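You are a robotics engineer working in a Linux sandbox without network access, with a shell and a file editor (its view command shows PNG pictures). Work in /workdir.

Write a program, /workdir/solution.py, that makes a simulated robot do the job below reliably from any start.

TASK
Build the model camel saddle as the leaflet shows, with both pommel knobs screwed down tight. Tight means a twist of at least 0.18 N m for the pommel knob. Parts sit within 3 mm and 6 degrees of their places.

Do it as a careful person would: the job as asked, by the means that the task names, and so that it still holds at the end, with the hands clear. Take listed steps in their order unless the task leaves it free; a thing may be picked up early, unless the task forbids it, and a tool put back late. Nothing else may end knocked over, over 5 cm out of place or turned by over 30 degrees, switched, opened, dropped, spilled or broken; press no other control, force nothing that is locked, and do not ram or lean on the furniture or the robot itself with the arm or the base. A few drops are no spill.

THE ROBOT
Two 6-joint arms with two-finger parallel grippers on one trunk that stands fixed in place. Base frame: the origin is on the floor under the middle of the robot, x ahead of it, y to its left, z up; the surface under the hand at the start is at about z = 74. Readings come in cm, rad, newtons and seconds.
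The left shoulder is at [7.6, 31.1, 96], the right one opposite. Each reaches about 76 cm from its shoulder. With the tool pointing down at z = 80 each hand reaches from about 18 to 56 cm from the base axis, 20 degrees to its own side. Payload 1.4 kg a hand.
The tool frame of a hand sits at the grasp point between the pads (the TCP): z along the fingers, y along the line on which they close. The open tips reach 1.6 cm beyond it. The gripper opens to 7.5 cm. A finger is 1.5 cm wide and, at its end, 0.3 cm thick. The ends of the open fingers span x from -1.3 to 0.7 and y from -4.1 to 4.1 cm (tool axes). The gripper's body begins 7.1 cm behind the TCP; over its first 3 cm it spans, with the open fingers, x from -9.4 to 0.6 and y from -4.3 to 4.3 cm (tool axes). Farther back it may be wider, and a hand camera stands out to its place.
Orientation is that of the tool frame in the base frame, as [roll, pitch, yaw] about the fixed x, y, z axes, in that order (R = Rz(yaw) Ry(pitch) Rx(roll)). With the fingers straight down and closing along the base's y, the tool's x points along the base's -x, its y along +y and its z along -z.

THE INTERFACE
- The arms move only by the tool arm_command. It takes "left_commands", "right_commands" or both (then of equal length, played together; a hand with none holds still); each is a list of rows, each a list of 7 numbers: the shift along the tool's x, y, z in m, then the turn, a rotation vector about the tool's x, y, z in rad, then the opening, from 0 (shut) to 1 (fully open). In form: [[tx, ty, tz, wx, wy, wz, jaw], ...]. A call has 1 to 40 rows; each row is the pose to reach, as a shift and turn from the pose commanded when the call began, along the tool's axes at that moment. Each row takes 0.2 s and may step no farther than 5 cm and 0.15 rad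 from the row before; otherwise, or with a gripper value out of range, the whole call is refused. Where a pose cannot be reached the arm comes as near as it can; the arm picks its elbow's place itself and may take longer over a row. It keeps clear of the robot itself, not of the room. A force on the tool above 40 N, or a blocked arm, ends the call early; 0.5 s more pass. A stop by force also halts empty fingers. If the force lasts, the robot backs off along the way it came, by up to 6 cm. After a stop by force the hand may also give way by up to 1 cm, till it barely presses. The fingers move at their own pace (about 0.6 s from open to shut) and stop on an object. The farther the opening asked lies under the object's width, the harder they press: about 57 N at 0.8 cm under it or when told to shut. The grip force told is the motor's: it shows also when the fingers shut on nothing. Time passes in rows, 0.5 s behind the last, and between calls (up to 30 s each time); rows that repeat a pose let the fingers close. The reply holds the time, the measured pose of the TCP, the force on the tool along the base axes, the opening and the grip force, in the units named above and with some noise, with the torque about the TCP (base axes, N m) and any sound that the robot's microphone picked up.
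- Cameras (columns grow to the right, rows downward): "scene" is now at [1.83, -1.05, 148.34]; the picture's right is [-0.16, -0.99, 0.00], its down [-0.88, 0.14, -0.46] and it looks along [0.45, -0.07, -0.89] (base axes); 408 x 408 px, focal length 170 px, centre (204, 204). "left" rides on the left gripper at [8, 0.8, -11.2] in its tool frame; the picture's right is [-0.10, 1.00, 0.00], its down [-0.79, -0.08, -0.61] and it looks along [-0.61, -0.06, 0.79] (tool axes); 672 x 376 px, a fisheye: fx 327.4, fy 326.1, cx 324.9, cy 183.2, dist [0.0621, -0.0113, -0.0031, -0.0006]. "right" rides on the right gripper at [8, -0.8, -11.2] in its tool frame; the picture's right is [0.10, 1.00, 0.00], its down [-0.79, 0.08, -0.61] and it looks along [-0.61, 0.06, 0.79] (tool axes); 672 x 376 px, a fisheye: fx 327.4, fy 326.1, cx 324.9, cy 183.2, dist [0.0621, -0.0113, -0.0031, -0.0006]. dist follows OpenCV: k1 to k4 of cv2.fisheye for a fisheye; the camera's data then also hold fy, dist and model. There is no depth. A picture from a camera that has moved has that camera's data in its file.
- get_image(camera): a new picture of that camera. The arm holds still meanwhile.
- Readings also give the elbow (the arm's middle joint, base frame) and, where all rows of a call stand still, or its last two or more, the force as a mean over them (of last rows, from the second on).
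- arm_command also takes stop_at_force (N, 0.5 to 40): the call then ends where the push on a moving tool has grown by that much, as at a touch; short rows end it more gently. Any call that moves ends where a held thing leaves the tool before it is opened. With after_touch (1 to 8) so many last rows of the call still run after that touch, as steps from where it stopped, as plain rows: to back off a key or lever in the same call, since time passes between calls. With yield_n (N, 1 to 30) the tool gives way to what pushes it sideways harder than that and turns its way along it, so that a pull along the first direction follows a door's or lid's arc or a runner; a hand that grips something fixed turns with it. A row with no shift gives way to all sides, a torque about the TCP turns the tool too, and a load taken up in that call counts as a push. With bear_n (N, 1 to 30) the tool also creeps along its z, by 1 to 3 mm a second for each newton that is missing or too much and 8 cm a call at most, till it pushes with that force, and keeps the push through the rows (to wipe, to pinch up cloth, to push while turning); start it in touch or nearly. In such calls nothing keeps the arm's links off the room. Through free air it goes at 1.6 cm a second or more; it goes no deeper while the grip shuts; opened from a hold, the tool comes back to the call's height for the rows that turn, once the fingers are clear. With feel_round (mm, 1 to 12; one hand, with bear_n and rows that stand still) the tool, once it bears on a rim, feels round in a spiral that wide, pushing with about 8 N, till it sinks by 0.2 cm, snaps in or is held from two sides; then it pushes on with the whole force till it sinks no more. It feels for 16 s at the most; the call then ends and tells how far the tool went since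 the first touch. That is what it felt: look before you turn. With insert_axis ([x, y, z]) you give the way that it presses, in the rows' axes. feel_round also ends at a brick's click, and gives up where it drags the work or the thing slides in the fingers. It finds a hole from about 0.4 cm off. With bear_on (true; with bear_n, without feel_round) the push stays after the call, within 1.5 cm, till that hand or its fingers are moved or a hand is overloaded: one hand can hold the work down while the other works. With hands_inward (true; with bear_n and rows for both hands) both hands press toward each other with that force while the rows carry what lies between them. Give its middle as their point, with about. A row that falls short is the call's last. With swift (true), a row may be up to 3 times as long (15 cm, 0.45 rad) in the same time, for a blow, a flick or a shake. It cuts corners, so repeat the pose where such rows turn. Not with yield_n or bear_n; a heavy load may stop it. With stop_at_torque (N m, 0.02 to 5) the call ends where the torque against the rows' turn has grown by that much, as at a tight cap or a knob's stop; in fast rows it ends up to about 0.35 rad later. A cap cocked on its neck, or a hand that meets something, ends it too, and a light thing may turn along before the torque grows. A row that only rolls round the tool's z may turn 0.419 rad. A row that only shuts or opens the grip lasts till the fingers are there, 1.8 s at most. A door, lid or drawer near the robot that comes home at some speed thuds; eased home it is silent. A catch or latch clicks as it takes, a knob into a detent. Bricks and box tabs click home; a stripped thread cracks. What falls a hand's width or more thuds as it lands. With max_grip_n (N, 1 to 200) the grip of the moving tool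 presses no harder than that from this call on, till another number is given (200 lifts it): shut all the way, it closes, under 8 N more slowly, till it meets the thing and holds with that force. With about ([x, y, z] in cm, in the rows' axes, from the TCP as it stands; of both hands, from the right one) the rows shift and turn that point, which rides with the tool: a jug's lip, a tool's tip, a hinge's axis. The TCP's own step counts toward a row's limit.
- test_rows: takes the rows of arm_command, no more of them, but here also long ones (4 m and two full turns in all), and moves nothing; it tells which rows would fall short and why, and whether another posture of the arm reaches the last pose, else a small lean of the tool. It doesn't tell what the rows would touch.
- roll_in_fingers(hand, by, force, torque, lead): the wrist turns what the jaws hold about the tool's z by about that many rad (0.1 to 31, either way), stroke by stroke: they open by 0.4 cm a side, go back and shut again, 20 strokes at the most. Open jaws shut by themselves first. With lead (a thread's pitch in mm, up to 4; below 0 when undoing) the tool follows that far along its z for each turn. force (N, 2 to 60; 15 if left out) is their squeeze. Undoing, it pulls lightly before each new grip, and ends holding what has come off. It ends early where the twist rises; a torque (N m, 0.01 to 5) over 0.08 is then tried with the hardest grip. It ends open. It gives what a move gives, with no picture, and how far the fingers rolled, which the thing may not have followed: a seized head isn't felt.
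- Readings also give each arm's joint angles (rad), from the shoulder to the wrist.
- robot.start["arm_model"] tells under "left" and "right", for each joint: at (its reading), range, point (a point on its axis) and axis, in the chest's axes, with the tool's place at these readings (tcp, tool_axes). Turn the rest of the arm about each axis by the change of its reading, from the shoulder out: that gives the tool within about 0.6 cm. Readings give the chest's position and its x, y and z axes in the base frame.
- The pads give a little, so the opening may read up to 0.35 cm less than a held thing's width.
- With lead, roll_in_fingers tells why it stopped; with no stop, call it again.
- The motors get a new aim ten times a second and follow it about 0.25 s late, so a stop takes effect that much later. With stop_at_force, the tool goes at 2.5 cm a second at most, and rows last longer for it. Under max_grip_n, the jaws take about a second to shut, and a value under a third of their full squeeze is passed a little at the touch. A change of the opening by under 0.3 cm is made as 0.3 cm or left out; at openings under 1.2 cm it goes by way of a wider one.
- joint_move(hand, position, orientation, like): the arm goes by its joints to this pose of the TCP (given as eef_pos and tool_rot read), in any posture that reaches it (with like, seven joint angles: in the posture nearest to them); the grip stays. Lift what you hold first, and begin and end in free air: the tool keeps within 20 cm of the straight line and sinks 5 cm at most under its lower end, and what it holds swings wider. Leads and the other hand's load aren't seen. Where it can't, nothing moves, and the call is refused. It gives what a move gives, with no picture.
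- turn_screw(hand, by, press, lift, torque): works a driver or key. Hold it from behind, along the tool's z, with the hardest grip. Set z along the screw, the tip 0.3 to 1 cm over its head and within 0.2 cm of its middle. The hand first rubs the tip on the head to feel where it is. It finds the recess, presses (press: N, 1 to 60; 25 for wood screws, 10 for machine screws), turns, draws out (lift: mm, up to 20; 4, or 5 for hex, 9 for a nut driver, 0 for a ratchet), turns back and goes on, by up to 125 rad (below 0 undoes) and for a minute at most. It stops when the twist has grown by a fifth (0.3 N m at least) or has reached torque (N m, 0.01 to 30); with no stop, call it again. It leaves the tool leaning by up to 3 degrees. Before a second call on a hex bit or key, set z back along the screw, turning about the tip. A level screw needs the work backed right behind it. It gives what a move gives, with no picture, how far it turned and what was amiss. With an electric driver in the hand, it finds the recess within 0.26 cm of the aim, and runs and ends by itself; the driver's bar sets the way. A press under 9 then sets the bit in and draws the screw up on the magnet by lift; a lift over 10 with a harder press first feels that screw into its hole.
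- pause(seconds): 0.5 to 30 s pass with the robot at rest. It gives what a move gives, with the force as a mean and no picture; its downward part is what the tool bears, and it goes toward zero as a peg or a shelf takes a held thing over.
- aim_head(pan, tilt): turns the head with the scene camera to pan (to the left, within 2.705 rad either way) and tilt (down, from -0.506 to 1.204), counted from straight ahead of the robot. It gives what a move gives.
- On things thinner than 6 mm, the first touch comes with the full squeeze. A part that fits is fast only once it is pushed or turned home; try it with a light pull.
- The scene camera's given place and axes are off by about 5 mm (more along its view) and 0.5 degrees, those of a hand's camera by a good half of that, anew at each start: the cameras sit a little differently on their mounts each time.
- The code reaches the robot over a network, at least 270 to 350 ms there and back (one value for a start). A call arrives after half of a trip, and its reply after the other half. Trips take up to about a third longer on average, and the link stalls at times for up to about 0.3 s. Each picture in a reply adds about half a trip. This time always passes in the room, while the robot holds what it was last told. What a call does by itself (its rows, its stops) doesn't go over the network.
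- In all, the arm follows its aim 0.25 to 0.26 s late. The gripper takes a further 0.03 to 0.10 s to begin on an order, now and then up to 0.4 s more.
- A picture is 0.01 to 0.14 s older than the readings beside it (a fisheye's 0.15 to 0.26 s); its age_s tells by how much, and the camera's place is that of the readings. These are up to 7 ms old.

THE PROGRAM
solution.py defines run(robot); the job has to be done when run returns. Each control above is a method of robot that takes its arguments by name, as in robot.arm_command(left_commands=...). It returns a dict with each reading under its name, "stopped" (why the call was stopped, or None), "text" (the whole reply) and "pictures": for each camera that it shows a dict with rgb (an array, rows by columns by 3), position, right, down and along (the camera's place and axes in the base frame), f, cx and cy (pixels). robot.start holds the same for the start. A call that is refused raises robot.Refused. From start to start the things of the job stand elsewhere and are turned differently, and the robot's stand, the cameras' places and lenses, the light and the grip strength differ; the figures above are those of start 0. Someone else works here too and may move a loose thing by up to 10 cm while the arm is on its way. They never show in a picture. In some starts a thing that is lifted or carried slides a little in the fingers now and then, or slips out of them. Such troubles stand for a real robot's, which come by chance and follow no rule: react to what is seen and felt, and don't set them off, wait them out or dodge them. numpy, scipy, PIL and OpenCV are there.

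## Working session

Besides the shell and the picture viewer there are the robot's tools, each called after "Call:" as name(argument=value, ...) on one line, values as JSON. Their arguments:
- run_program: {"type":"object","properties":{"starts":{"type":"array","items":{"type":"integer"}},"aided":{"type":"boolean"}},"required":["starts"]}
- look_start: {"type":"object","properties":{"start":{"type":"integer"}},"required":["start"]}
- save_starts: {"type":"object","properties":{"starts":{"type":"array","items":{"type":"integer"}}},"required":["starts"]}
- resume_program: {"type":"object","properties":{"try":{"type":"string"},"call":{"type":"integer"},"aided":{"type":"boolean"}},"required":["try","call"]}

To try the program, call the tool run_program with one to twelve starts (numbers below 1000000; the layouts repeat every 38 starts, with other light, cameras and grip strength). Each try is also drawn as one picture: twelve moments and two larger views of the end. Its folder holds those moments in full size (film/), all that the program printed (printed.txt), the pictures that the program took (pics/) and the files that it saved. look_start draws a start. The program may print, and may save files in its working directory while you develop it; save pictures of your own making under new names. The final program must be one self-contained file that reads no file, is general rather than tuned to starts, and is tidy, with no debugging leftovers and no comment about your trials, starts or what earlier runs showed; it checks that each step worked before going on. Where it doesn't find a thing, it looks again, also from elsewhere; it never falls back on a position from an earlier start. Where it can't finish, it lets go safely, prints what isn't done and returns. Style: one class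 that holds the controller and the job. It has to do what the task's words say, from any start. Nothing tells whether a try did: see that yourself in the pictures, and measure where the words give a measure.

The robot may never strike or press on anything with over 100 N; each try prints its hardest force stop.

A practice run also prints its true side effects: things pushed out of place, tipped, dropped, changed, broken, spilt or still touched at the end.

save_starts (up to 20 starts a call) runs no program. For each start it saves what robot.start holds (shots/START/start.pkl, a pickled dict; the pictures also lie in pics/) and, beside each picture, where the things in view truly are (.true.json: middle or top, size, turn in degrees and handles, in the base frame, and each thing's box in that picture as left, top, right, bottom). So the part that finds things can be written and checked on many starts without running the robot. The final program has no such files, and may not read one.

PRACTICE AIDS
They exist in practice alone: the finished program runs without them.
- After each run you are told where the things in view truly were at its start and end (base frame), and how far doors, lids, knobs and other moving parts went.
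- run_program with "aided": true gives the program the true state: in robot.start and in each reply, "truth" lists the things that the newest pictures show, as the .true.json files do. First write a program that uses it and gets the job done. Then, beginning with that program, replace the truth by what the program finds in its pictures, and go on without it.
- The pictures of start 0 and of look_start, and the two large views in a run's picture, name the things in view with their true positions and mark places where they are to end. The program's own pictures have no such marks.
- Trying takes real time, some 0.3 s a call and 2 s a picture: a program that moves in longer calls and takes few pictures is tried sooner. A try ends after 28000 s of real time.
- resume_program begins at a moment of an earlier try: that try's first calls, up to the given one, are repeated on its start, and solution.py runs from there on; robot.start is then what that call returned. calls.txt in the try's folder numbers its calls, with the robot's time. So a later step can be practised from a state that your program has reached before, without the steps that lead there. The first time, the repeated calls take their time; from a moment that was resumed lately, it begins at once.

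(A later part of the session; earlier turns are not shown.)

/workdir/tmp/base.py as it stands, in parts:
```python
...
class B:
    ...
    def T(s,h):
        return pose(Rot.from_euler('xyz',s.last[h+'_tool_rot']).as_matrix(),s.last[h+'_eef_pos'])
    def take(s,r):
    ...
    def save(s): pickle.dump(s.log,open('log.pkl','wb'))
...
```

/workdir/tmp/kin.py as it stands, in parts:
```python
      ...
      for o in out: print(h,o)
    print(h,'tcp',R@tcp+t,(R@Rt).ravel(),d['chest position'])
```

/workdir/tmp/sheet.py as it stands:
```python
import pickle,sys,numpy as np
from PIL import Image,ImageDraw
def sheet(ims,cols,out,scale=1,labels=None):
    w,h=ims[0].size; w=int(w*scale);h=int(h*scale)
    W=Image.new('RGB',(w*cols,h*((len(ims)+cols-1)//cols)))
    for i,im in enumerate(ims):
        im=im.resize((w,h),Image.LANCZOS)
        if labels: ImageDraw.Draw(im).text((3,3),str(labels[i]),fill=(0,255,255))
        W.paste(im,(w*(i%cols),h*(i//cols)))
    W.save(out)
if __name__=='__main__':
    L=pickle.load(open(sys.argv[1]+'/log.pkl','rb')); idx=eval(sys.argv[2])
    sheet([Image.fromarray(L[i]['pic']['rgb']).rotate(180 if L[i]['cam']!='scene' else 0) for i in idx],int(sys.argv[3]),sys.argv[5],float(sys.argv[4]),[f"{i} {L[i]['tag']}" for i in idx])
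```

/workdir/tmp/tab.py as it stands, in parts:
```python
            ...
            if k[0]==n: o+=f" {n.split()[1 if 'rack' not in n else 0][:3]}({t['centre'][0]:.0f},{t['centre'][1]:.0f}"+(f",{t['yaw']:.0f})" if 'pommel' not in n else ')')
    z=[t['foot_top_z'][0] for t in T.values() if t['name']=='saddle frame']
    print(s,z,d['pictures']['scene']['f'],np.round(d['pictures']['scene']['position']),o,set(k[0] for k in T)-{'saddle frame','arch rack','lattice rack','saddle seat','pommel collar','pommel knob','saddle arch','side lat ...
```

```bash
cd /workdir; cat > src/geo.py <<'E'
"""Builds the model camel saddle: lattices, arches, seat, collars and knobs on the frame.

Lengths are in cm, angles in rad, poses are 4 x 4 matrices in the base frame.
"""
from types import SimpleNamespace as Record

import cv2
import numpy as np
from scipy.spatial import ConvexHull
from scipy.spatial.transform import Rotation

# ---------------------------------------------------------------- poses

UP = np.array([0.0, 0.0, 1.0])
DOWN = np.diag([-1.0, 1.0, -1.0])
inv = np.linalg.inv
norm = np.linalg.norm
rad = np.radians


def turn(vector):
    return cv2.Rodrigues(np.asarray(vector, float))[0]


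def turn_vector(R):
    return Rotation.from_matrix(R).as_rotvec()


def rx(angle):
    return turn([angle, 0, 0])


def ry(angle):
    return turn([0, angle, 0])


def rz(angle):
    return turn([0, 0, angle])


def pose(p=(0, 0, 0), R=np.eye(3)):
    T = np.eye(4)
    T[:3, :3], T[:3, 3] = R, p
    return T


def twist(v):
    return pose(v[:3], turn(v[3:]))


def untwist(T):
    return np.r_[T[:3, 3], turn_vector(T[:3, :3])]


def apply(T, points):
    return np.asarray(points, float) @ T[:3, :3].T + T[:3, 3]


def raised(T, dz):
    return pose([0, 0, dz]) @ T


def heading(T):
    return np.arctan2(T[1, 0], T[0, 0])


def wrap(angle, period=2 * np.pi):
    return (angle + period / 2) % period - period / 2


def unit(v):
    return v / np.maximum(norm(v, axis=-1, keepdims=True), 1e-12)


# ---------------------------------------------------------------- shapes


def solid(points, sharp=rad(55)):
    """A convex solid; its edges carry the normals of their faces and a mark if they are sharp."""
    points = np.asarray(points, float)
    hull = ConvexHull(points)
    normals = hull.equations[:, :3]
    edges = []
    for i, neighbours in enumerate(hull.neighbors):
        for k, j in enumerate(neighbours):
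            if j > i and normals[i] @ normals[j] < 0.9999:
                a, b = points[np.delete(hull.simplices[i], k)]
                edges.append((a, b, normals[i], normals[j], int(normals[i] @ normals[j] < np.cos(sharp))))
    corners = points[hull.vertices]
    middle = (corners.min(0) + corners.max(0)) / 2
    return Record(planes=np.unique(hull.equations.round(5), axis=0), edges=edges, corners=corners,
                  middle=middle, radius=norm(corners - middle, axis=1).max())


def box(middle, size, bevel=0.0):
    signs = np.array([[x, y, z] for x in (-1, 1) for y in (-1, 1) for z in (-1, 1)])
    half = np.array(size) / 2
    if not bevel:
        return solid(middle + signs * half)
    steps = np.vstack([np.eye(3), unit(1 - np.eye(3))])
    return solid(np.vstack([middle + signs * (half - bevel + bevel * step) for step in steps]))


def ring(radius, z, middle=(0, 0), sides=20):
    angles = np.arange(sides) * 2 * np.pi / sides
    return np.c_[middle[0] + radius * np.cos(angles), middle[1] + radius * np.sin(angles), np.full(sides, z)]


def lathe(profile, sharp=rad(55)):
    return solid(np.vstack([ring(radius, z) for radius, z in profile]), sharp)


def rod(a, b, radius):
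    a, b = np.array(a, float), np.array(b, float)
    across = np.linalg.svd((b - a)[None])[2][1:]
    rim = ring(radius, 0, sides=8)[:, :2] @ across
    return solid(np.vstack([a + rim, b + rim]), np.pi)


def rim_of_hole(loop):
    """The edges round a dark opening in an upward face; the loop runs anticlockwise."""
    loop = np.asarray(loop, float)
    return [(a, b, UP, unit(np.cross(UP, b - a)), 2) for a, b in zip(loop, np.roll(loop, -1, 0))]


def rectangle(x, y, z, length, width):
    return [(x + i * length / 2, y + j * width / 2, z) for i, j in ((-1, -1), (1, -1), (1, 1), (-1, 1))]


def depth_in(piece, points):
    """How far the points lie inside the solid; outside it, minus their distance or less."""
    return -(points @ piece.planes[:, :3].T + piece.planes[:, 3]).max(-1)


def shape(solids, holes=(), hidden=(), spacing=0.3):
    """A rigid shape with points along its outer edges. Hidden solids only block the view and the way."""
    rows = []
    for a, b, n1, n2, kind in [edge for piece in solids for edge in piece.edges] + list(holes):
        length = norm(b - a)
        count = max(1, int(round(length / spacing)))
        if length > 0.12:
            for t in (np.arange(count) + 0.5) / count:
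                rows.append(np.r_[a + t * (b - a), (b - a) / length, n1, n2, kind, length / count])
    rows = np.array(rows)
    P, N1, N2 = rows[:, :3], rows[:, 6:9], rows[:, 9:12]
    keep = np.ones(len(rows), bool)
    for piece in solids:
        for n, m in ((N1, N2), (N2, N1)):
            inward = unit(m - n * (m * n).sum(1, keepdims=True))
            keep &= (depth_in(piece, P + 0.02 * n - 0.01 * inward) < 0.005) | (rows[:, 12] == 2)
    rows = rows[keep]
    corners = np.vstack([piece.corners for piece in solids])
    return Record(solids=list(solids) + list(hidden), P=rows[:, :3], along=rows[:, 3:6], N1=rows[:, 6:9],
                  N2=rows[:, 9:12], kind=rows[:, 12].astype(int), length=rows[:, 13],
                  corners=corners[ConvexHull(corners).vertices], radius=norm(corners, axis=1).max())


def first_hit(eye, points, bodies):
    """Where the rays from the eye first meet one of the (shape, pose) bodies; 1 is at the points."""
    hit = np.full(len(points), np.inf)
    for form, T in bodies:
        back = inv(T)
        origin = apply(back, eye)
        rays = apply(back, points) - origin
        units = unit(rays)
        for piece in form.solids:
            to = piece.middle - origin
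            near = np.flatnonzero(to @ to - np.maximum(units @ to, 0) ** 2 < piece.radius ** 2)
            if len(near):
                slope = rays[near] @ piece.planes[:, :3].T
                slope[np.abs(slope) < 1e-9] = 1e-9
                t = -(piece.planes[:, :3] @ origin + piece.planes[:, 3]) / slope
                enter = np.where(slope < 0, t, 0).max(1)
                leave = np.where(slope > 0, t, np.inf).min(1)
                hit[near] = np.minimum(hit[near], np.where(enter < leave, enter, np.inf))
    return hit


E
cat > src/cam.py <<'E'
# ---------------------------------------------------------------- pictures


def make_view(picture):
    """A picture with its lens, its stated camera pose and its colours on a logarithmic scale."""
    axes = np.array([picture["right"], picture["down"], picture["along"]], float).T
    rgb = np.ascontiguousarray(picture["rgb"])
    focal = np.array([picture["f"], picture.get("fy", picture["f"])], float)
    bend = np.array(picture["dist"], float) if picture.get("model") == "fisheye" else None
    return Record(rgb=rgb, log=np.log(rgb.astype(np.float32) + 25), focal=focal, bend=bend,
                  centre=np.array([picture["cx"], picture["cy"]], float), size=np.array(rgb.shape[1::-1]),
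                  T=pose(picture["position"], Rotation.from_matrix(axes).as_matrix()), blind=None)


def bent(angle, k):
    a2 = angle * angle
    return angle * (1 + a2 * (k[0] + a2 * (k[1] + a2 * (k[2] + a2 * k[3]))))


def project(view, points):
    """Pixels of points given in the camera's axes."""
    if view.bend is None:
        return points[..., :2] / np.maximum(points[..., 2:], 1e-3) * view.focal + view.centre
    r = np.maximum(norm(points[..., :2], axis=-1, keepdims=True), 1e-9)
    angle = np.minimum(np.arctan2(r, points[..., 2:]), 1.3)
    return points[..., :2] / r * bent(angle, view.bend) * view.focal + view.centre


def rays_of(view, pixels):
    """Unit rays, in the camera's axes, through the pixels."""
    xy = (np.asarray(pixels, float) - view.centre) / view.focal
    if view.bend is None:
        return unit(np.concatenate([xy, np.ones_like(xy[..., :1])], -1))
    r = np.maximum(norm(xy, axis=-1, keepdims=True), 1e-9)
    table = np.linspace(0, 1.3, 400)
    angle = np.interp(r, bent(table, view.bend), table)
    return np.concatenate([xy / r * np.sin(angle), np.cos(angle)], -1)


def usable(view, pixels, border=3):
    inside = ((pixels > border) & (pixels < view.size - 1 - border)).all(-1)
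    if view.blind is not None:
        at = np.clip(np.rint(pixels), 0, view.size - 1).astype(int)
        inside &= ~view.blind[at[..., 1], at[..., 0]]
    return inside


def lookup(image, pixels):
    pixels = pixels.astype(np.float32)
    flat = pixels.reshape(len(pixels), -1, 2)
    values = cv2.remap(image, flat, None, cv2.INTER_LINEAR, borderMode=cv2.BORDER_REPLICATE)
    return values.reshape(pixels.shape[:-1] + image.shape[2:])


def visible_edges(view, form, T, others=(), most=500):
    """The edge points of a shape that the view shows.

    `out` points away from the shape or its hole; `sign` is 1 where that side has to be the brighter one.
    """
    eye = view.T[:3, 3]
    to_eye = unit(apply(inv(T), eye) - form.P)
    f1, f2 = (form.N1 * to_eye).sum(1), (form.N2 * to_eye).sum(1)
    outline = (f1 > 0) != (f2 > 0)
    index = np.flatnonzero(outline | (form.kind > 0) & (f1 > 0.08) & (f2 > 0.08) | (form.kind == 2) & (f1 > 0.08))
    to_camera = inv(view.T) @ T
    pixels = project(view, apply(to_camera, form.P[index]))
    index = index[usable(view, pixels)]
    index = index[np.linspace(0, len(index), min(len(index), 2 * most), endpoint=False).astype(int)]
    out = unit(np.cross(form.along[index], to_eye[index]))
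    out *= np.sign((out * (form.N1[index] + form.N2[index])).sum(1, keepdims=True) + 1e-9)
    hole = form.kind[index] == 2
    out[hole] = -form.N2[index][hole]
    bodies = [(form, T), *others]
    lifted = form.P[index] + 0.03 * unit(form.N1[index] + form.N2[index]) + 0.03 * out * outline[index, None]
    hit = first_hit(eye, apply(T, lifted), bodies)
    seen = hit > 0.998
    index, out, hole, hit = index[seen], out[seen], hole[seen], hit[seen]
    sign = (hole | outline[index] & np.isinf(hit)).astype(float)
    P = form.P[index]
    pixels = project(view, apply(to_camera, P))
    step = (project(view, apply(to_camera, P + 0.01 * form.along[index])) - pixels) * 100
    normal = unit(step[:, ::-1] * [1, -1])
    side = ((project(view, apply(to_camera, P + 0.01 * out)) - pixels) * normal).sum(1, keepdims=True)
    weight = np.clip(norm(step, axis=1) * form.length[index] / 4, 0, 1)
    weight *= np.where(sign > 0, 1.0, np.where(outline[index], 0.7, 0.4))
    return Record(index=index, P=P, pixels=pixels, normal=normal * np.sign(side + 1e-12), sign=sign, weight=weight)


def edge_candidates(view, edges, reach):
    """Up to four steps of colour along each edge point's normal: their offsets and strengths (0 to 1)."""
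    offsets = np.arange(-reach - 1.5, reach + 2)
    across = edges.normal[:, None, None] * offsets[None, :, None, None]
    along = (edges.normal[:, ::-1] * [1, -1])[:, None, None] * np.array([-1.5, 0, 1.5])[None, None, :, None]
    profile = lookup(view.log, edges.pixels[:, None, None] + across + along).mean(2)
    change = np.diff(profile, axis=1)
    strength = norm(change, axis=2) / np.sqrt(3)
    strength *= (edges.sign[:, None] == 0) | (change @ [0.25, 0.3, 0.45] > 0)
    left, mid, right = strength[:, :-2], strength[:, 1:-1], strength[:, 2:]
    peak = np.where((mid >= left) & (mid > right), mid, 0)
    place = offsets[1:-2] + 0.5 + 0.5 * (right - left) / np.maximum(2 * mid - left - right, 1e-6)
    best = np.argsort(-peak, axis=1)[:, :4]
    place, peak = np.take_along_axis(place, best, 1), np.take_along_axis(peak, best, 1)
    place[peak == 0] = 0
    peak *= usable(view, edges.pixels[:, None] + edges.normal[:, None] * place[..., None])
    return place, peak ** 2 / (peak ** 2 + 0.07 ** 2)


E
cat > tmp/dev.py <<'E'
import pickle,sys,time,json
from PIL import Image
for f in ('geo','cam'): exec(open(f'/workdir/src/{f}.py').read())
sys.path.insert(0,'/workdir/tmp')
from sheet import sheet
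np.set_printoptions(precision=2,suppress=True,linewidth=200)
def load(run):
    import glob
    return pickle.load(open(glob.glob(f'/workdir/runs/{run}*')[0]+'/log.pkl','rb'))
def overlay(view,bodies,scale=2,crop=None,others=(),pad=20):
    im=cv2.resize(view.rgb,None,fx=scale,fy=scale,interpolation=cv2.INTER_CUBIC);allp=[]
    for i,(f,T) in enumerate(bodies):
        e=visible_edges(view,f,T,[b for j,b in enumerate(bodies) if j!=i]+list(others),most=5000)
        for p,s in zip(e.pixels,e.sign):
            q=(p+.5)*scale-.5
            cv2.circle(im,(int(q[0]*16),int(q[1]*16)),14,(0,255,0) if s else (0,200,255),-1,cv2.LINE_AA,4)
        allp.append(e.pixels)
    im=Image.fromarray(im)
    if crop:
        a=np.vstack(allp)
        if len(a):
            c=(a.min(0)+a.max(0))/2*scale; im=im.crop((int(c[0]-crop[0]/2),int(c[1]-crop[1]/2),int(c[0]-crop[0]/2)+crop[0],int(c[1]-crop[1]/2)+crop[1]))
    return im.rotate(180) if view.bend is not None else im
def truthT(t): return pose([t['centre'][0],t['centre'][1],t['foot_top_z'][0]],rz(rad(t['yaw'])))
def toolT(rd,h): return pose(rd[h+'_eef_pos'],Rotation.from_euler('xyz',rd[h+'_tool_rot']).as_matrix())
def zoom(view,u0,v0,w,h,scale):
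    # crop of the raw (unrotated) picture with a pixel grid
    im=cv2.resize(view.rgb[v0:v0+h,u0:u0+w],None,fx=scale,fy=scale,interpolation=cv2.INTER_CUBIC)
    im=(255*(im/255.)**.7).astype(np.uint8)
    for u in range((u0//20+1)*20,u0+w,20):
        x=int((u-u0+.5)*scale);cv2.line(im,(x,0),(x,8),(0,255,255));cv2.putText(im,str(u),(x-12,20),0,.4,(0,255,255))
        for v in range((v0//20+1)*20,v0+h,20): cv2.circle(im,(x,int((v-v0+.5)*scale)),1,(0,255,255),-1)
    for v in range((v0//20+1)*20,v0+h,20):
        y=int((v-v0+.5)*scale);cv2.line(im,(0,y),(8,y),(0,255,255));cv2.putText(im,str(v),(10,y+4),0,.4,(0,255,255))
    return Image.fromarray(im)
E
cat > tmp/models0.py <<'E'
def frame_shape(p):
    S=[box([0,s*p['ry'],1.2],[p['L'],p['rw'],p['h']],p['bev']) for s in(-1,1)]
    S+=[box([s*p['cx'],0,p['cz']],[p['cw'],10,p['ch']],.15) for s in(-1,1)]
    H=[]
    z=1.2+p['h']/2
    for i in(-1,1):
        for j in(-1,1):
            H+=rim_of_hole(rectangle(i*p['ax'],j*p['ay'],z,p['al'],p['aw']))+rim_of_hole(rectangle(i*p['lx'],j*p['ly'],z,p['ll'],p['lw']))
    return shape(S,H)
FR=dict(ry=6.0,L=25,rw=3.2,h=2.4,bev=.3,cx=11.3,cz=1.1,cw=1.8,ch=1.4,ax=8.8,ay=6.,al=1.4,aw=1.8,lx=4.8,ly=6.,ll=1.8,lw=1.0)
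E
cat > tmp/t.py <<'E'
exec(open('tmp/dev.py').read());exec(open('tmp/models0.py').read())
L=load('005');F=frame_shape(FR);print(len(F.P))
ims=[]
for i in (8,18,22,25,27,31):
    v=make_view(L[i]['pic']);T=truthT([t for t in L[i]['truth'] if t['name']=='saddle frame'][0])
    ims.append(overlay(v,[(F,T)],scale=1))
sheet(ims,2,'tmp/a.png')
E
python3 tmp/t.py
```

```text
3312
```

View /workdir/tmp/a.png

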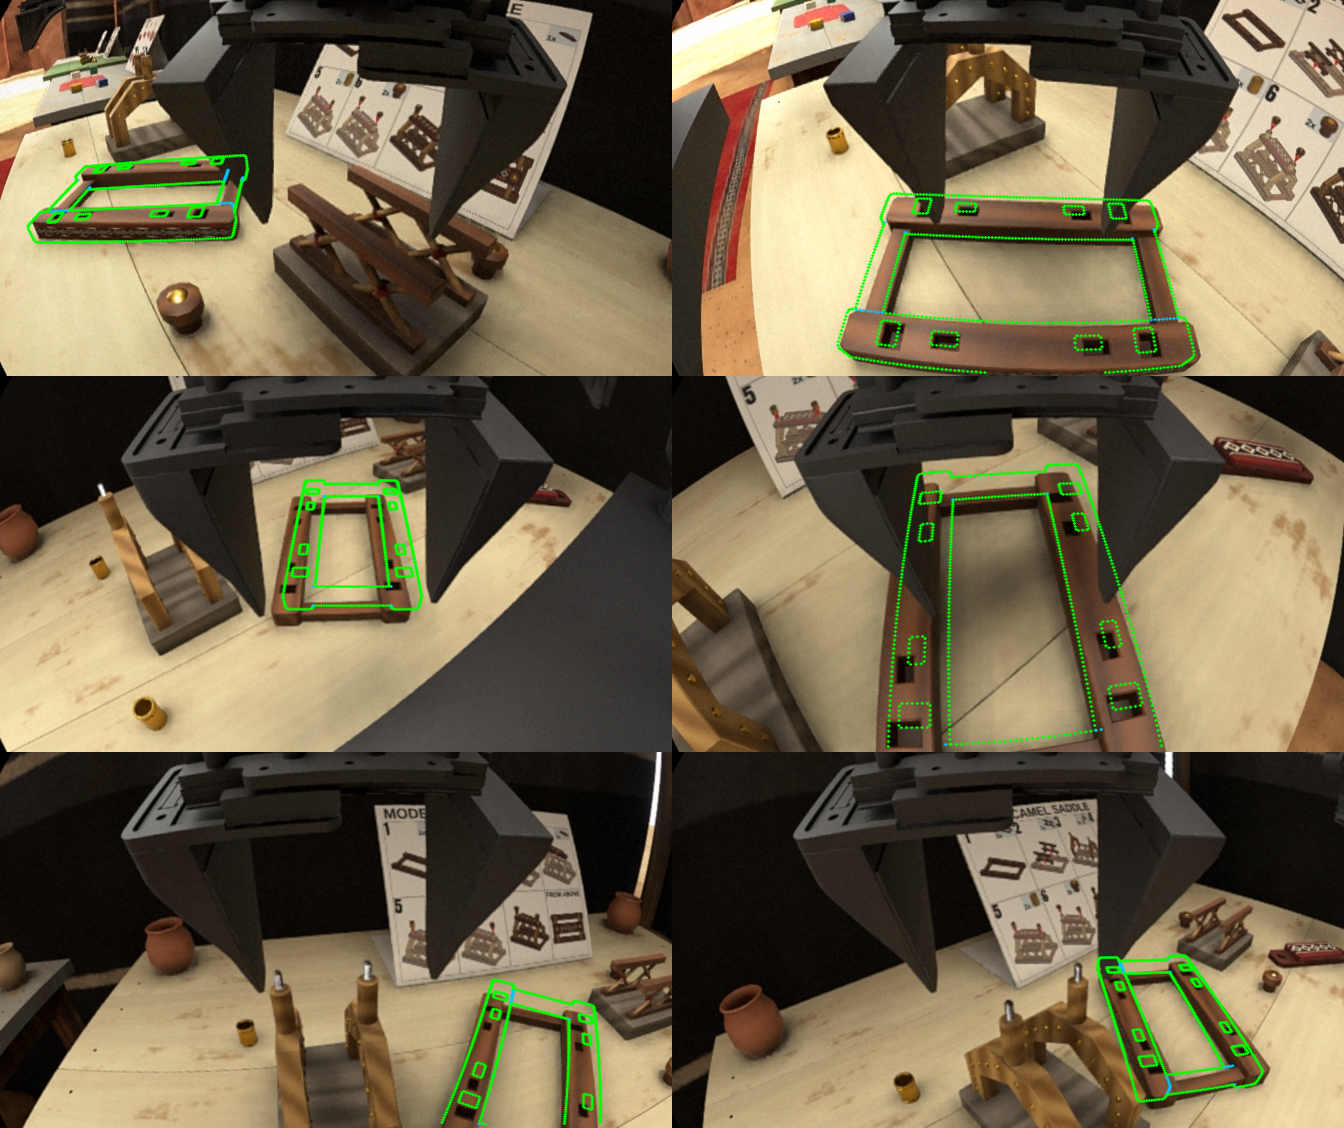

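```bash
cd /workdir; cat > src/fit.py <<'E'
def freedom(*sigmas):
    """Columns that span a body's possible shifts and turns, in its own axes, one sigma each."""
    return np.diag(sigmas)[:, np.array(sigmas) > 0]


def adjoint(T):
    """Carries a small shift and turn from the axes of T to the axes that T is given in."""
    R, p = T[:3, :3], T[:3, 3]
    return np.block([[R, np.cross(p, R.T).T], [np.zeros((3, 3)), R]])


def fit_edges(view, movers, camera=np.zeros((6, 0)), others=(), reaches=(8, 4, 2)):
    """Moves bodies and camera, each within its freedom, till the bodies' edges lie on those in the picture.

    A mover is (shape, pose, freedom). Returns the poses, the camera's pose, for each mover the share
    of its edges that was found and their amount, and the covariances of movers and camera.
    """
    spans = [mover[2] for mover in movers] + [camera]
    origins = [mover[1] for mover in movers] + [view.T]
    ends = np.cumsum([0] + [span.shape[1] for span in spans])
    cuts = [slice(a, b) for a, b in zip(ends, ends[1:])]
    state = np.zeros(ends[-1])
    view = Record(**vars(view))

    def placed():
        return [T @ twist(span @ state[cut]) for T, span, cut in zip(origins, spans, cuts)]

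    for reach in reaches:
        *poses, view.T = placed()
        bodies = [(mover[0], T) for mover, T in zip(movers, poses)]
        found = []
        for i, (form, T) in enumerate(bodies):
            edges = visible_edges(view, form, T, bodies[:i] + bodies[i + 1:] + list(others))
            found.append((edges, *edge_candidates(view, edges, reach)) if len(edges.P) else None)
        for width in np.geomspace(reach * 0.6, max(reach * 0.25, 0.7), 4):
            *poses, view.T = placed()
            H, g = np.eye(len(state)), -state
            shares, amounts = np.zeros(len(movers)), np.zeros(len(movers))
            for i, item in enumerate(found):
                if item is None:
                    continue
                edges, place, strength = item
                to_camera = inv(view.T) @ poses[i]
                X = apply(to_camera, edges.P)
                pixels = project(view, X)
                slope = np.stack([((project(view, X + d) - pixels) * edges.normal).sum(1)
                                  for d in 0.01 * np.eye(3)], 1) * 100
                miss = place - ((pixels - edges.pixels) * edges.normal).sum(1, keepdims=True)
                belief = strength * np.exp(-0.5 * (miss / width) ** 2)
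                weight = belief / (belief.sum(1, keepdims=True) + 0.15) * edges.weight[:, None] / (2 * width) ** 2
                own = slope @ to_camera[:3, :3]
                J = np.zeros((len(X), len(state)))
                J[:, cuts[i]] = np.c_[own, np.cross(edges.P, own)] @ spans[i]
                J[:, cuts[-1]] = -np.c_[slope, np.cross(X, slope)] @ camera
                H += J.T @ (J * weight.sum(1, keepdims=True))
                g = g + J.T @ (weight * miss).sum(1)
                amounts[i] = edges.weight.sum()
                shares[i] = edges.weight @ (strength * np.exp(-0.5 * miss ** 2)).max(1) / max(amounts[i], 1e-6)
            state += np.linalg.solve(H, g)
    *poses, eye = placed()
    spread = inv(H)
    return Record(poses=poses, camera=eye, shares=shares, amounts=amounts, cost=state @ state,
                  spreads=[span @ spread[cut, cut] @ span.T for span, cut in zip(spans, cuts)])


def scan_edges(view, form, T, shifts, blur, others=()):
    """For each shift of the shape, how well its outline runs along steps of brightness in the picture."""
    edges = visible_edges(view, form, T, others, most=110)
    if edges.weight.sum() < 1:
        return np.zeros(len(shifts))
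    grey = view.log @ np.float32([0.25, 0.3, 0.45])
    slopes = np.dstack(np.gradient(cv2.GaussianBlur(grey, (0, 0), blur))[::-1]) * 2.5 * np.hypot(blur, 0.8)
    back = inv(view.T)
    pixels = project(view, apply(back @ T, edges.P) + (shifts @ back[:3, :3].T)[:, None])
    step = (lookup(slopes, pixels) * edges.normal).sum(-1)
    step = np.where(edges.sign > 0, step, 0.6 * np.abs(step))
    return np.where(usable(view, pixels), step / (np.abs(step) + 0.25), 0.15) @ edges.weight / edges.weight.sum()


def search_edges(view, form, T, span, turns=(0.0,), others=(), keep=3):
    """The likeliest poses within a level shift of `span` and the given turns about the upright."""
    per_pixel = norm(view.T[:3, 3] - T[:3, 3]) / view.focal[0]
    step = max(span / 12, 1.2 * per_pixel)
    line = np.arange(-int(span / step), int(span / step) + 1) * step
    shifts = np.array([[x, y, 0] for x in line for y in line])
    turned = [pose(T[:3, 3], rz(angle) @ T[:3, :3]) for angle in turns]
    scores = np.array([scan_edges(view, form, guess, shifts, 0.6 * step / per_pixel, others) for guess in turned])
    best = []
    for _ in range(keep):
        i, j = np.unravel_index(scores.argmax(), scores.shape)
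        best.append(pose(shifts[j]) @ turned[i])
        scores[max(i - 1, 0):i + 2, norm(shifts - shifts[j], axis=1) < 2.5 * step] = -np.inf
    return best


E
sed -i "s/for f in ('geo','cam')/for f in ('geo','cam','fit')/" tmp/dev.py
cat >> tmp/dev.py <<'E'
def crude_blind(v,h):
    pts=np.array([[0,0],[560,0],[572,90],[520,170],[442,242],[428,242],[436,80],[356,80],[356,50],[278,50],[278,226],[260,228],[148,86],[215,30],[215,0]])
    if h=='left': pts=np.array([[150,0],[117,86],[150,150],[257,244],[270,244],[256,92],[345,84],[345,46],[422,46],[424,230],[438,230],[558,88],[490,20],[490,0]])
    else: pts=pts[1:]
    m=np.zeros((376,672),np.uint8);cv2.fillPoly(m,[np.int32([671,375]-pts)],1)
    v.blind=cv2.dilate(m,np.ones((7,7),np.uint8))>0
def rectify(v,T,xs,ys,ppc=40):
    # picture on the plane z=0 of T
    X,Y=np.meshgrid(np.arange(xs[0],xs[1],1/ppc),np.arange(ys[1],ys[0],-1/ppc))
    px=project(v,apply(inv(v.T)@T,np.dstack([X,Y,0*X]))).astype(np.float32)
    im=cv2.remap(v.rgb,px,None,cv2.INTER_CUBIC);im=(255*(im/255.)**.65).astype(np.uint8)
    for x in range(int(np.ceil(xs[0])),int(xs[1])+1):
        cv2.putText(im,str(x),(int((x-xs[0])*ppc)-4,12),0,.4,(0,255,255))
        for y in range(int(np.ceil(ys[0])),int(ys[1])+1): cv2.circle(im,(int((x-xs[0])*ppc),int((ys[1]-y)*ppc)),1,(0,255,255),-1)
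    for y in range(int(np.ceil(ys[0])),int(ys[1])+1): cv2.putText(im,str(y),(2,int((ys[1]-y)*ppc)+4),0,.4,(0,255,255))
    return Image.fromarray(im)
E
cat >> tmp/models0.py <<'E'
def seat_shape(p):
    a,b,c=p['L']/2,p['W']/2,p['c']
    pl=[(i*x,j*y,z) for i in(-1,1) for j in(-1,1) for x,y in((a,b-c),(a-c,b)) for z in(0,p['t'])]
    H=[]
    for s in(-1,1): H+=rim_of_hole(ring(p['hr'],p['t'],(s*p['hx'],0),16))
    return shape([solid(pl),box([0,0,p['top']-1],[p['cl'],p['cw'],2],p['bev'])],H)
SE=dict(L=21.6,W=5.4,c=1.0,t=1.0,hr=.85,hx=8.8,top=2.7,cl=13.6,cw=5.0,bev=.5)
def collar_shape(p): return shape([lathe([(p['r'],0),(p['r'],p['h'])])],rim_of_hole(ring(p['ri'],p['h'],sides=16)))
CO=dict(r=1.12,h=3.,ri=.85)
def knob_shape(p): return shape([lathe([(p['rn'],0),(p['rn'],p['z0']+.1)]),lathe([(p['r0'],p['z0']),(p['r'],p['z1']),(p['r'],p['z2']),(p['rt'],p['z3'])],rad(80))])
KN=dict(rn=1.1,z0=1.3,r0=1.5,r=1.67,z1=1.5,z2=2.5,rt=1.1,z3=2.9)
def lattice_shape(p):
    S=[box([0,0,p['top']-p['th']/2],[p['L'],p['tw'],p['th']]),box([0,0,1.5+p['bh']/2],[p['bL'],p['bw'],p['bh']])]
    for s in(-1,1):
        for t in(-1,1): S.append(rod([s*p['sx']-t*p['dx'],t*p['sy'],p['z0']],[s*p['sx']+t*p['dx'],t*p['sy'],p['z1']],p['sr']))
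    return shape(S)
LA=dict(top=7.3,th=1.3,L=13.6,tw=1.3,bh=.8,bL=13.6,bw=1.2,sx=3.2,dx=2.6,sy=0.01,z0=2.2,z1=6.2,sr=.28)
E
cat > tmp/t.py <<'E'
exec(open('tmp/dev.py').read());exec(open('tmp/models0.py').read())
L=load('005')
M={'saddle frame':frame_shape(FR),'arch rack':shape([box([0,0,1.3],[11,16,2.6])]),'lattice rack':shape([box([0,0,1.3],[15,10,2.6])]),'saddle seat':seat_shape(SE),'pommel collar':collar_shape(CO),'pommel knob':knob_shape(KN),'side lattice':lattice_shape(LA)}
ims=[];cams={}
for i in range(6,33):
    v=make_view(L[i]['pic']);crude_blind(v,L[i]['cam'])
    tr=[t for t in L[i]['truth'] if t['name'] in M]
    mv=[(M[t['name']],truthT(t),freedom(.04,.04,0,0,0,.006)) for t in tr]
    T0=v.T.copy();t0=time.time()
    if L[i]['cam']=='left': v.T=v.T@twist([0,0,0,.035,.015,0])
    r=fit_edges(v,mv,freedom(1,1,1,.05,.05,.05),reaches=(20,12,6,3,2));v.T=r.camera;cams[i]=r.camera
    D=untwist(inv(T0)@v.T)
    print(i,D[:3],np.degrees(D[3:]),r.shares,round(time.time()-t0,1))
    if i in(6,13,17,22,25,30): ims.append(overlay(v,[(m[0],T) for m,T in zip(mv,r.poses)],scale=1))
pickle.dump(cams,open('tmp/cams005.pkl','wb'))
sheet(ims,2,'tmp/a.png')
E
python3 tmp/t.py
```

```text
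6 [ 0.16 -0.37 -0.67] [-1.89  0.48 -0.25] [0.73 0.47 0.   0.5  0.25 0.   0.27 0.46 0.75 0.78] 0.1
7 [-0.05 -0.45 -0.58] [-1.56  1.15  0.44] [0.58 0.42 0.   0.46 0.   0.82 0.52 0.   0.7  0.  ] 0.1
8 [ 0.21 -0.26 -0.43] [-1.66  0.31 -1.68] [0.75 0.44 0.79 0.48 0.   0.   0.58 0.57 0.67 0.73] 0.1
9 [ 0.01 -0.54 -0.43] [-1.88  0.86 -0.28] [0.75 0.49 0.   0.53 0.54 0.   0.4  0.   0.75 0.72] 0.1
10 [ 0.25 -0.23 -0.13] [-1.02 -0.4  -2.17] [0.82 0.58 0.   0.62 0.   0.66 0.7  0.73 0.78 0.81] 0.1
11 [-0.47  0.1  -0.45] [0.6  2.1  0.77] [0.   0.5  0.   0.57 0.   0.71 0.63 0.   0.81 0.  ] 0.1
12 [-0.48 -0.56  0.12] [-1.96  2.29 -0.14] [0.94 0.57 0.   0.6  0.   0.65 0.58 0.51 0.69 0.  ] 0.1
13 [-0.35 -0.49 -0.31] [-1.59  1.77  0.44] [0.   0.56 0.   0.56 0.   0.76 0.62 0.57 0.72 0.  ] 0.1
14 [ 0.4  -0.23 -0.66] [-1.2  -0.28 -1.8 ] [0.71 0.54 0.74 0.55 0.   0.62 0.   0.   0.69 0.59] 0.1
15 [ 0.16  0.12 -1.01] [ 0.34 -0.06 -0.16] [0.7  0.   0.   0.   0.   0.56 0.   0.   0.62 0.  ] 0.1
16 [ 0.11 -0.58 -0.25] [-1.75  1.03  0.04] [0.74 0.54 0.   0.49 0.57 0.77 0.   0.59 0.74 0.7 ] 0.1
17 [ 0.21 -0.27 -0.41] [-1.37  1.05  0.17] [0.75 0.58 0.   0.42 0.34 0.84 0.   0.47 0.7  0.55] 0.1
18 [ 0.1  -0.45 -0.02] [-1.67  0.74 -0.74] [0.53 0.91 0.71 0.54 0.3  0.   0.   0.   0.59 0.83] 0.1
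19 [ 0.22 -0.46 -0.25] [-1.29  1.22 -0.03] [0.67 0.59 0.7  0.6  0.   0.   0.68 0.57 0.53 0.7 ] 0.1
20 [0.64 0.32 0.27] [-0.99 -1.4   1.86] [0.53 0.   0.46 0.42 0.   0.24 0.   0.64 0.16] 0.1
21 [ 0.25  1.48 -0.5 ] [ 6.24 -0.23 -2.19] [0.14 0.56 0.15 0.27 0.02 0.   0.04 0.   0.12 0.24] 0.1
22 [-1.39  1.44 -0.94] [ 2.93  0.01 -1.18] [0.17 0.28 0.01 0.37 0.02 0.06 0.02 0.   0.19 0.4 ] 0.1
23 [-0.8  -1.68  0.29] [-4.14 -0.36  1.43] [0.52 0.41 0.   0.52 0.8  0.52 0.06 0.16 0.71] 0.1
24 [-0.57  2.18  0.51] [3.66 2.44 0.65] [0.14 0.22 0.   0.4  0.31 0.   0.12 0.   0.1 ] 0.1
25 [-1.63 -0.84  0.6 ] [-2.06  1.84  4.05] [0.41 0.   0.   0.   0.13 0.   0.   0.09 0.05] 0.1
26 [-0.68 -1.01 -0.65] [-4.18  1.75  1.78] [0.32 0.   0.   0.   0.   0.   0.   0.05 0.  ] 0.1
27 [ 1.84 -0.89  0.92] [-0.28 -3.38 -2.14] [0.32 0.53 0.   0.44 0.01 0.   0.43 0.26 0.32 0.42] 0.1
28 [-0.74 -0.17 -0.02] [1.55 1.07 0.  ] [0.13 0.45 0.   0.26 0.06 0.   0.18 0.   0.18 0.17] 0.1
29 [0.   0.75 0.21] [-0.37  0.14  2.92] [0.43 0.   0.   0.   0.12 0.55 0.   0.81 0.24 0.  ] 0.1
30 [ 1.63 -1.6  -0.57] [-1.57 -1.13  1.73] [0.29 0.45 0.01 0.46 0.01 0.   0.55 0.   0.25 0.55] 0.2
31 [-0.13 -1.51 -1.01] [-3.42  0.37  1.9 ] [0.42 0.6  0.   0.61 0.08 0.36 0.62 0.49 0.08 0.7 ] 0.2
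32 [-0.24  0.78 -1.48] [ 2.5   2.15 -2.64] [0.15 0.   0.08 0.   0.   0.   0.   0.24 0.  ] 0.1
```

View /workdir/tmp/a.png

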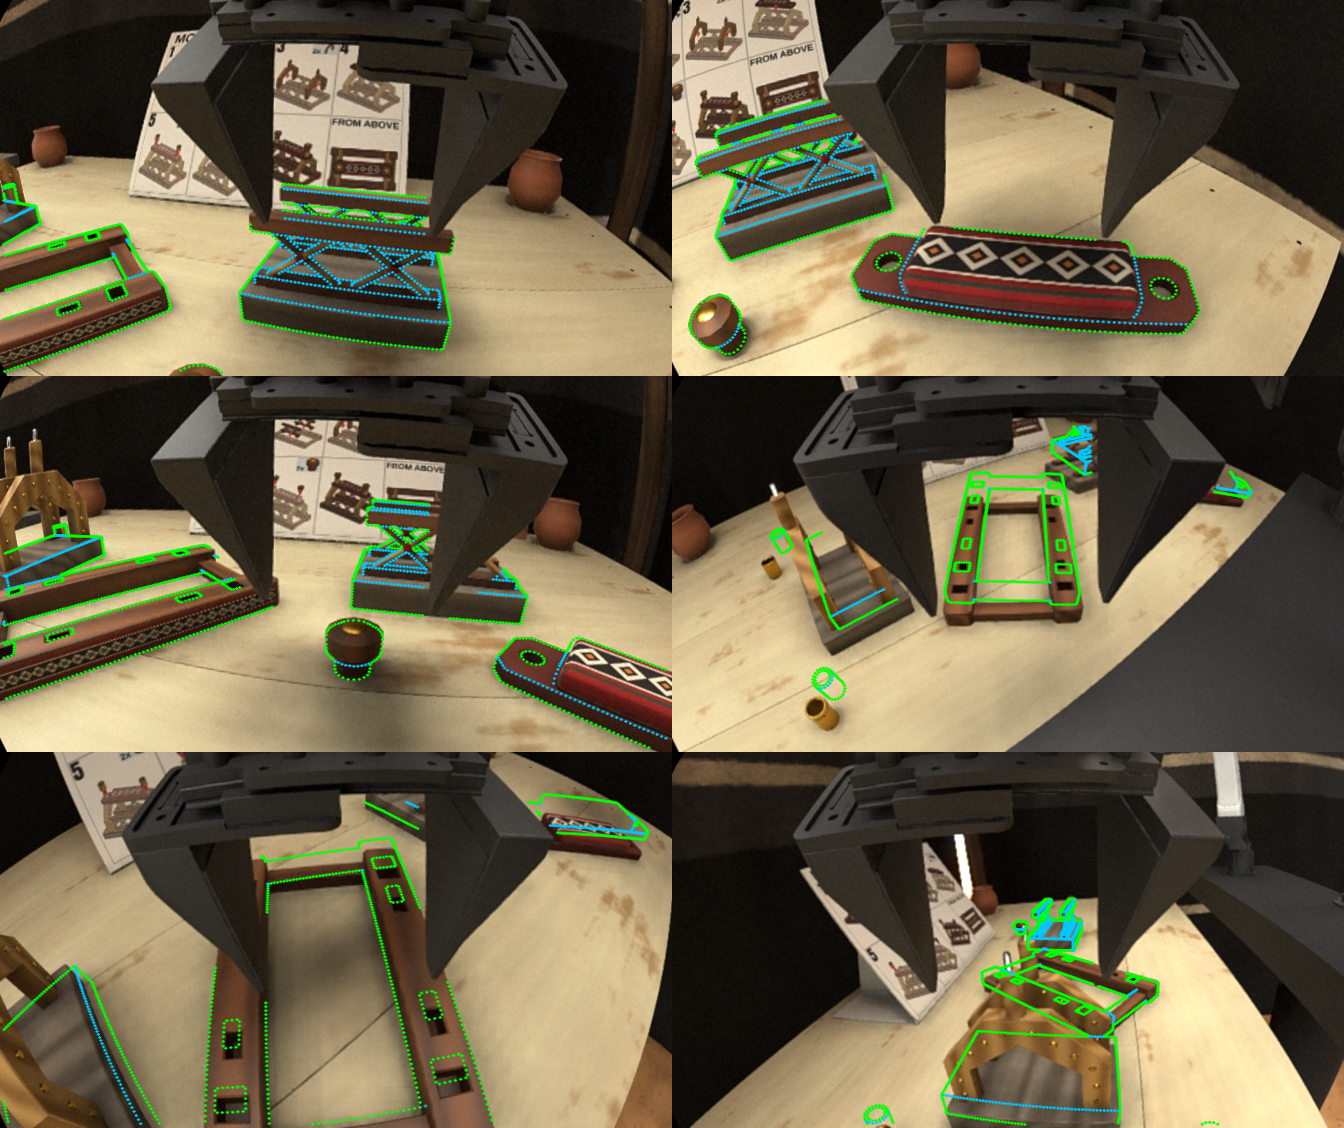

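```bash
cd /workdir; sed -i 's/twist(\[0,0,0,.035,.015,0\])/twist([0,-.5,0,-.06,-.02,0.02])/; s/    if i in(6,13,17,22,25,30).*//; s/^sheet.*//' tmp/t.py; cat >> tmp/t.py <<'E'
v=make_view(L[30]['pic']);v.T=cams[30]
tr=[t for t in L[30]['truth'] if t['name']=='saddle arch'];print(tr)
T=truthT(tr[0])@pose([-.7,0,0],np.array([[0,0,-1],[-1,0,0],[0,1,0.]]))
a=rectify(v,T,(-9,9),(-1,18))
v=make_view(L[6]['pic']);v.T=cams[6]
tr=[t for t in L[6]['truth'] if t['name']=='side lattice']
b=rectify(v,truthT(tr[0])@pose([0,0,0],rx(np.pi/2)),(-8,8),(0,9))
v=make_view(L[17]['pic']);v.T=cams[17]
c=rectify(v,pose([37.9,-17,74],rz(-np.pi/2)@rx(np.pi/2)),(-2.6,2.6),(-1,4.2),76)
W=Image.new('RGB',(1370,770));W.paste(a,(0,0));W.paste(b,(725,0));W.paste(c,(725,370));W.save('tmp/a.png')
E
python3 tmp/t.py | tail -14
```

```text
20 [ 0.45 -0.82  0.41] [-3.66 -1.11  1.23] [0.71 0.   0.46 0.68 0.   0.66 0.   0.6  0.75] 0.1
21 [ 0.48 -0.13 -0.09] [-3.27 -1.21  1.67] [0.64 0.52 0.74 0.46 0.76 0.   0.47 0.   0.52 0.59] 0.1
22 [-0.64 -0.28  0.35] [-3.01 -1.2   1.37] [0.74 0.59 0.72 0.54 0.69 0.71 0.76 0.   0.65 0.65] 0.2
23 [-0.4  -0.51  0.87] [-3.03 -1.07  1.99] [0.62 0.54 0.   0.53 0.77 0.77 0.7  0.55 0.64] 0.1
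24 [-0.32  0.28  0.71] [-1.93  0.08  3.29] [0.67 0.5  0.   0.52 0.79 0.75 0.74 0.   0.65] 0.1
25 [-0.58 -1.03  0.73] [-4.69 -0.18  2.59] [0.58 0.27 0.   0.   0.65 0.   0.   0.57 0.09] 0.1
26 [-0.55 -0.6   1.26] [-3.21  0.43  2.45] [0.6  0.   0.   0.   0.   0.   0.   0.73 0.  ] 0.1
27 [ 0.03 -0.09 -0.25] [-3.25 -1.72  1.31] [0.7  0.59 0.   0.64 0.6  0.   0.73 0.73 0.42 0.65] 0.1
28 [ 0.06  0.42 -0.25] [-2.93 -1.47  1.08] [0.68 0.6  0.   0.54 0.65 0.   0.77 0.   0.4  0.65] 0.1
29 [-0.04  0.36 -0.2 ] [-1.64  0.38  4.39] [0.59 0.   0.   0.   0.71 0.72 0.   0.78 0.54 0.  ] 0.1
30 [ 1.26 -0.13 -0.25] [-2.3  -1.42  3.76] [0.18 0.34 0.   0.33 0.   0.   0.23 0.   0.28 0.25] 0.1
31 [ 0.02 -0.01 -0.36] [-2.96 -0.01  3.37] [0.74 0.64 0.   0.64 0.68 0.76 0.67 0.81 0.48 0.68] 0.2
32 [ 0.54  0.37 -0.7 ] [-0.69 -2.95 -1.3 ] [0.64 0.   0.55 0.   0.   0.   0.   0.66 0.  ] 0.1
[{'name': 'saddle arch', 'centre': [46.4, 27.6, 83.3], 'size': [1.8, 14.4, 16.5], 'yaw': -88.0, 'tilt': 0, 'foot_top_z': [75.1, 91.6]}, {'name': 'saddle arch', 'centre': [46.6, 21.2, 83.3], 'size': [1.8, 14.4, 16.5], 'yaw': -88.0, 'tilt': 0, 'foot_top_z': [75.1, 91.6]}]
```

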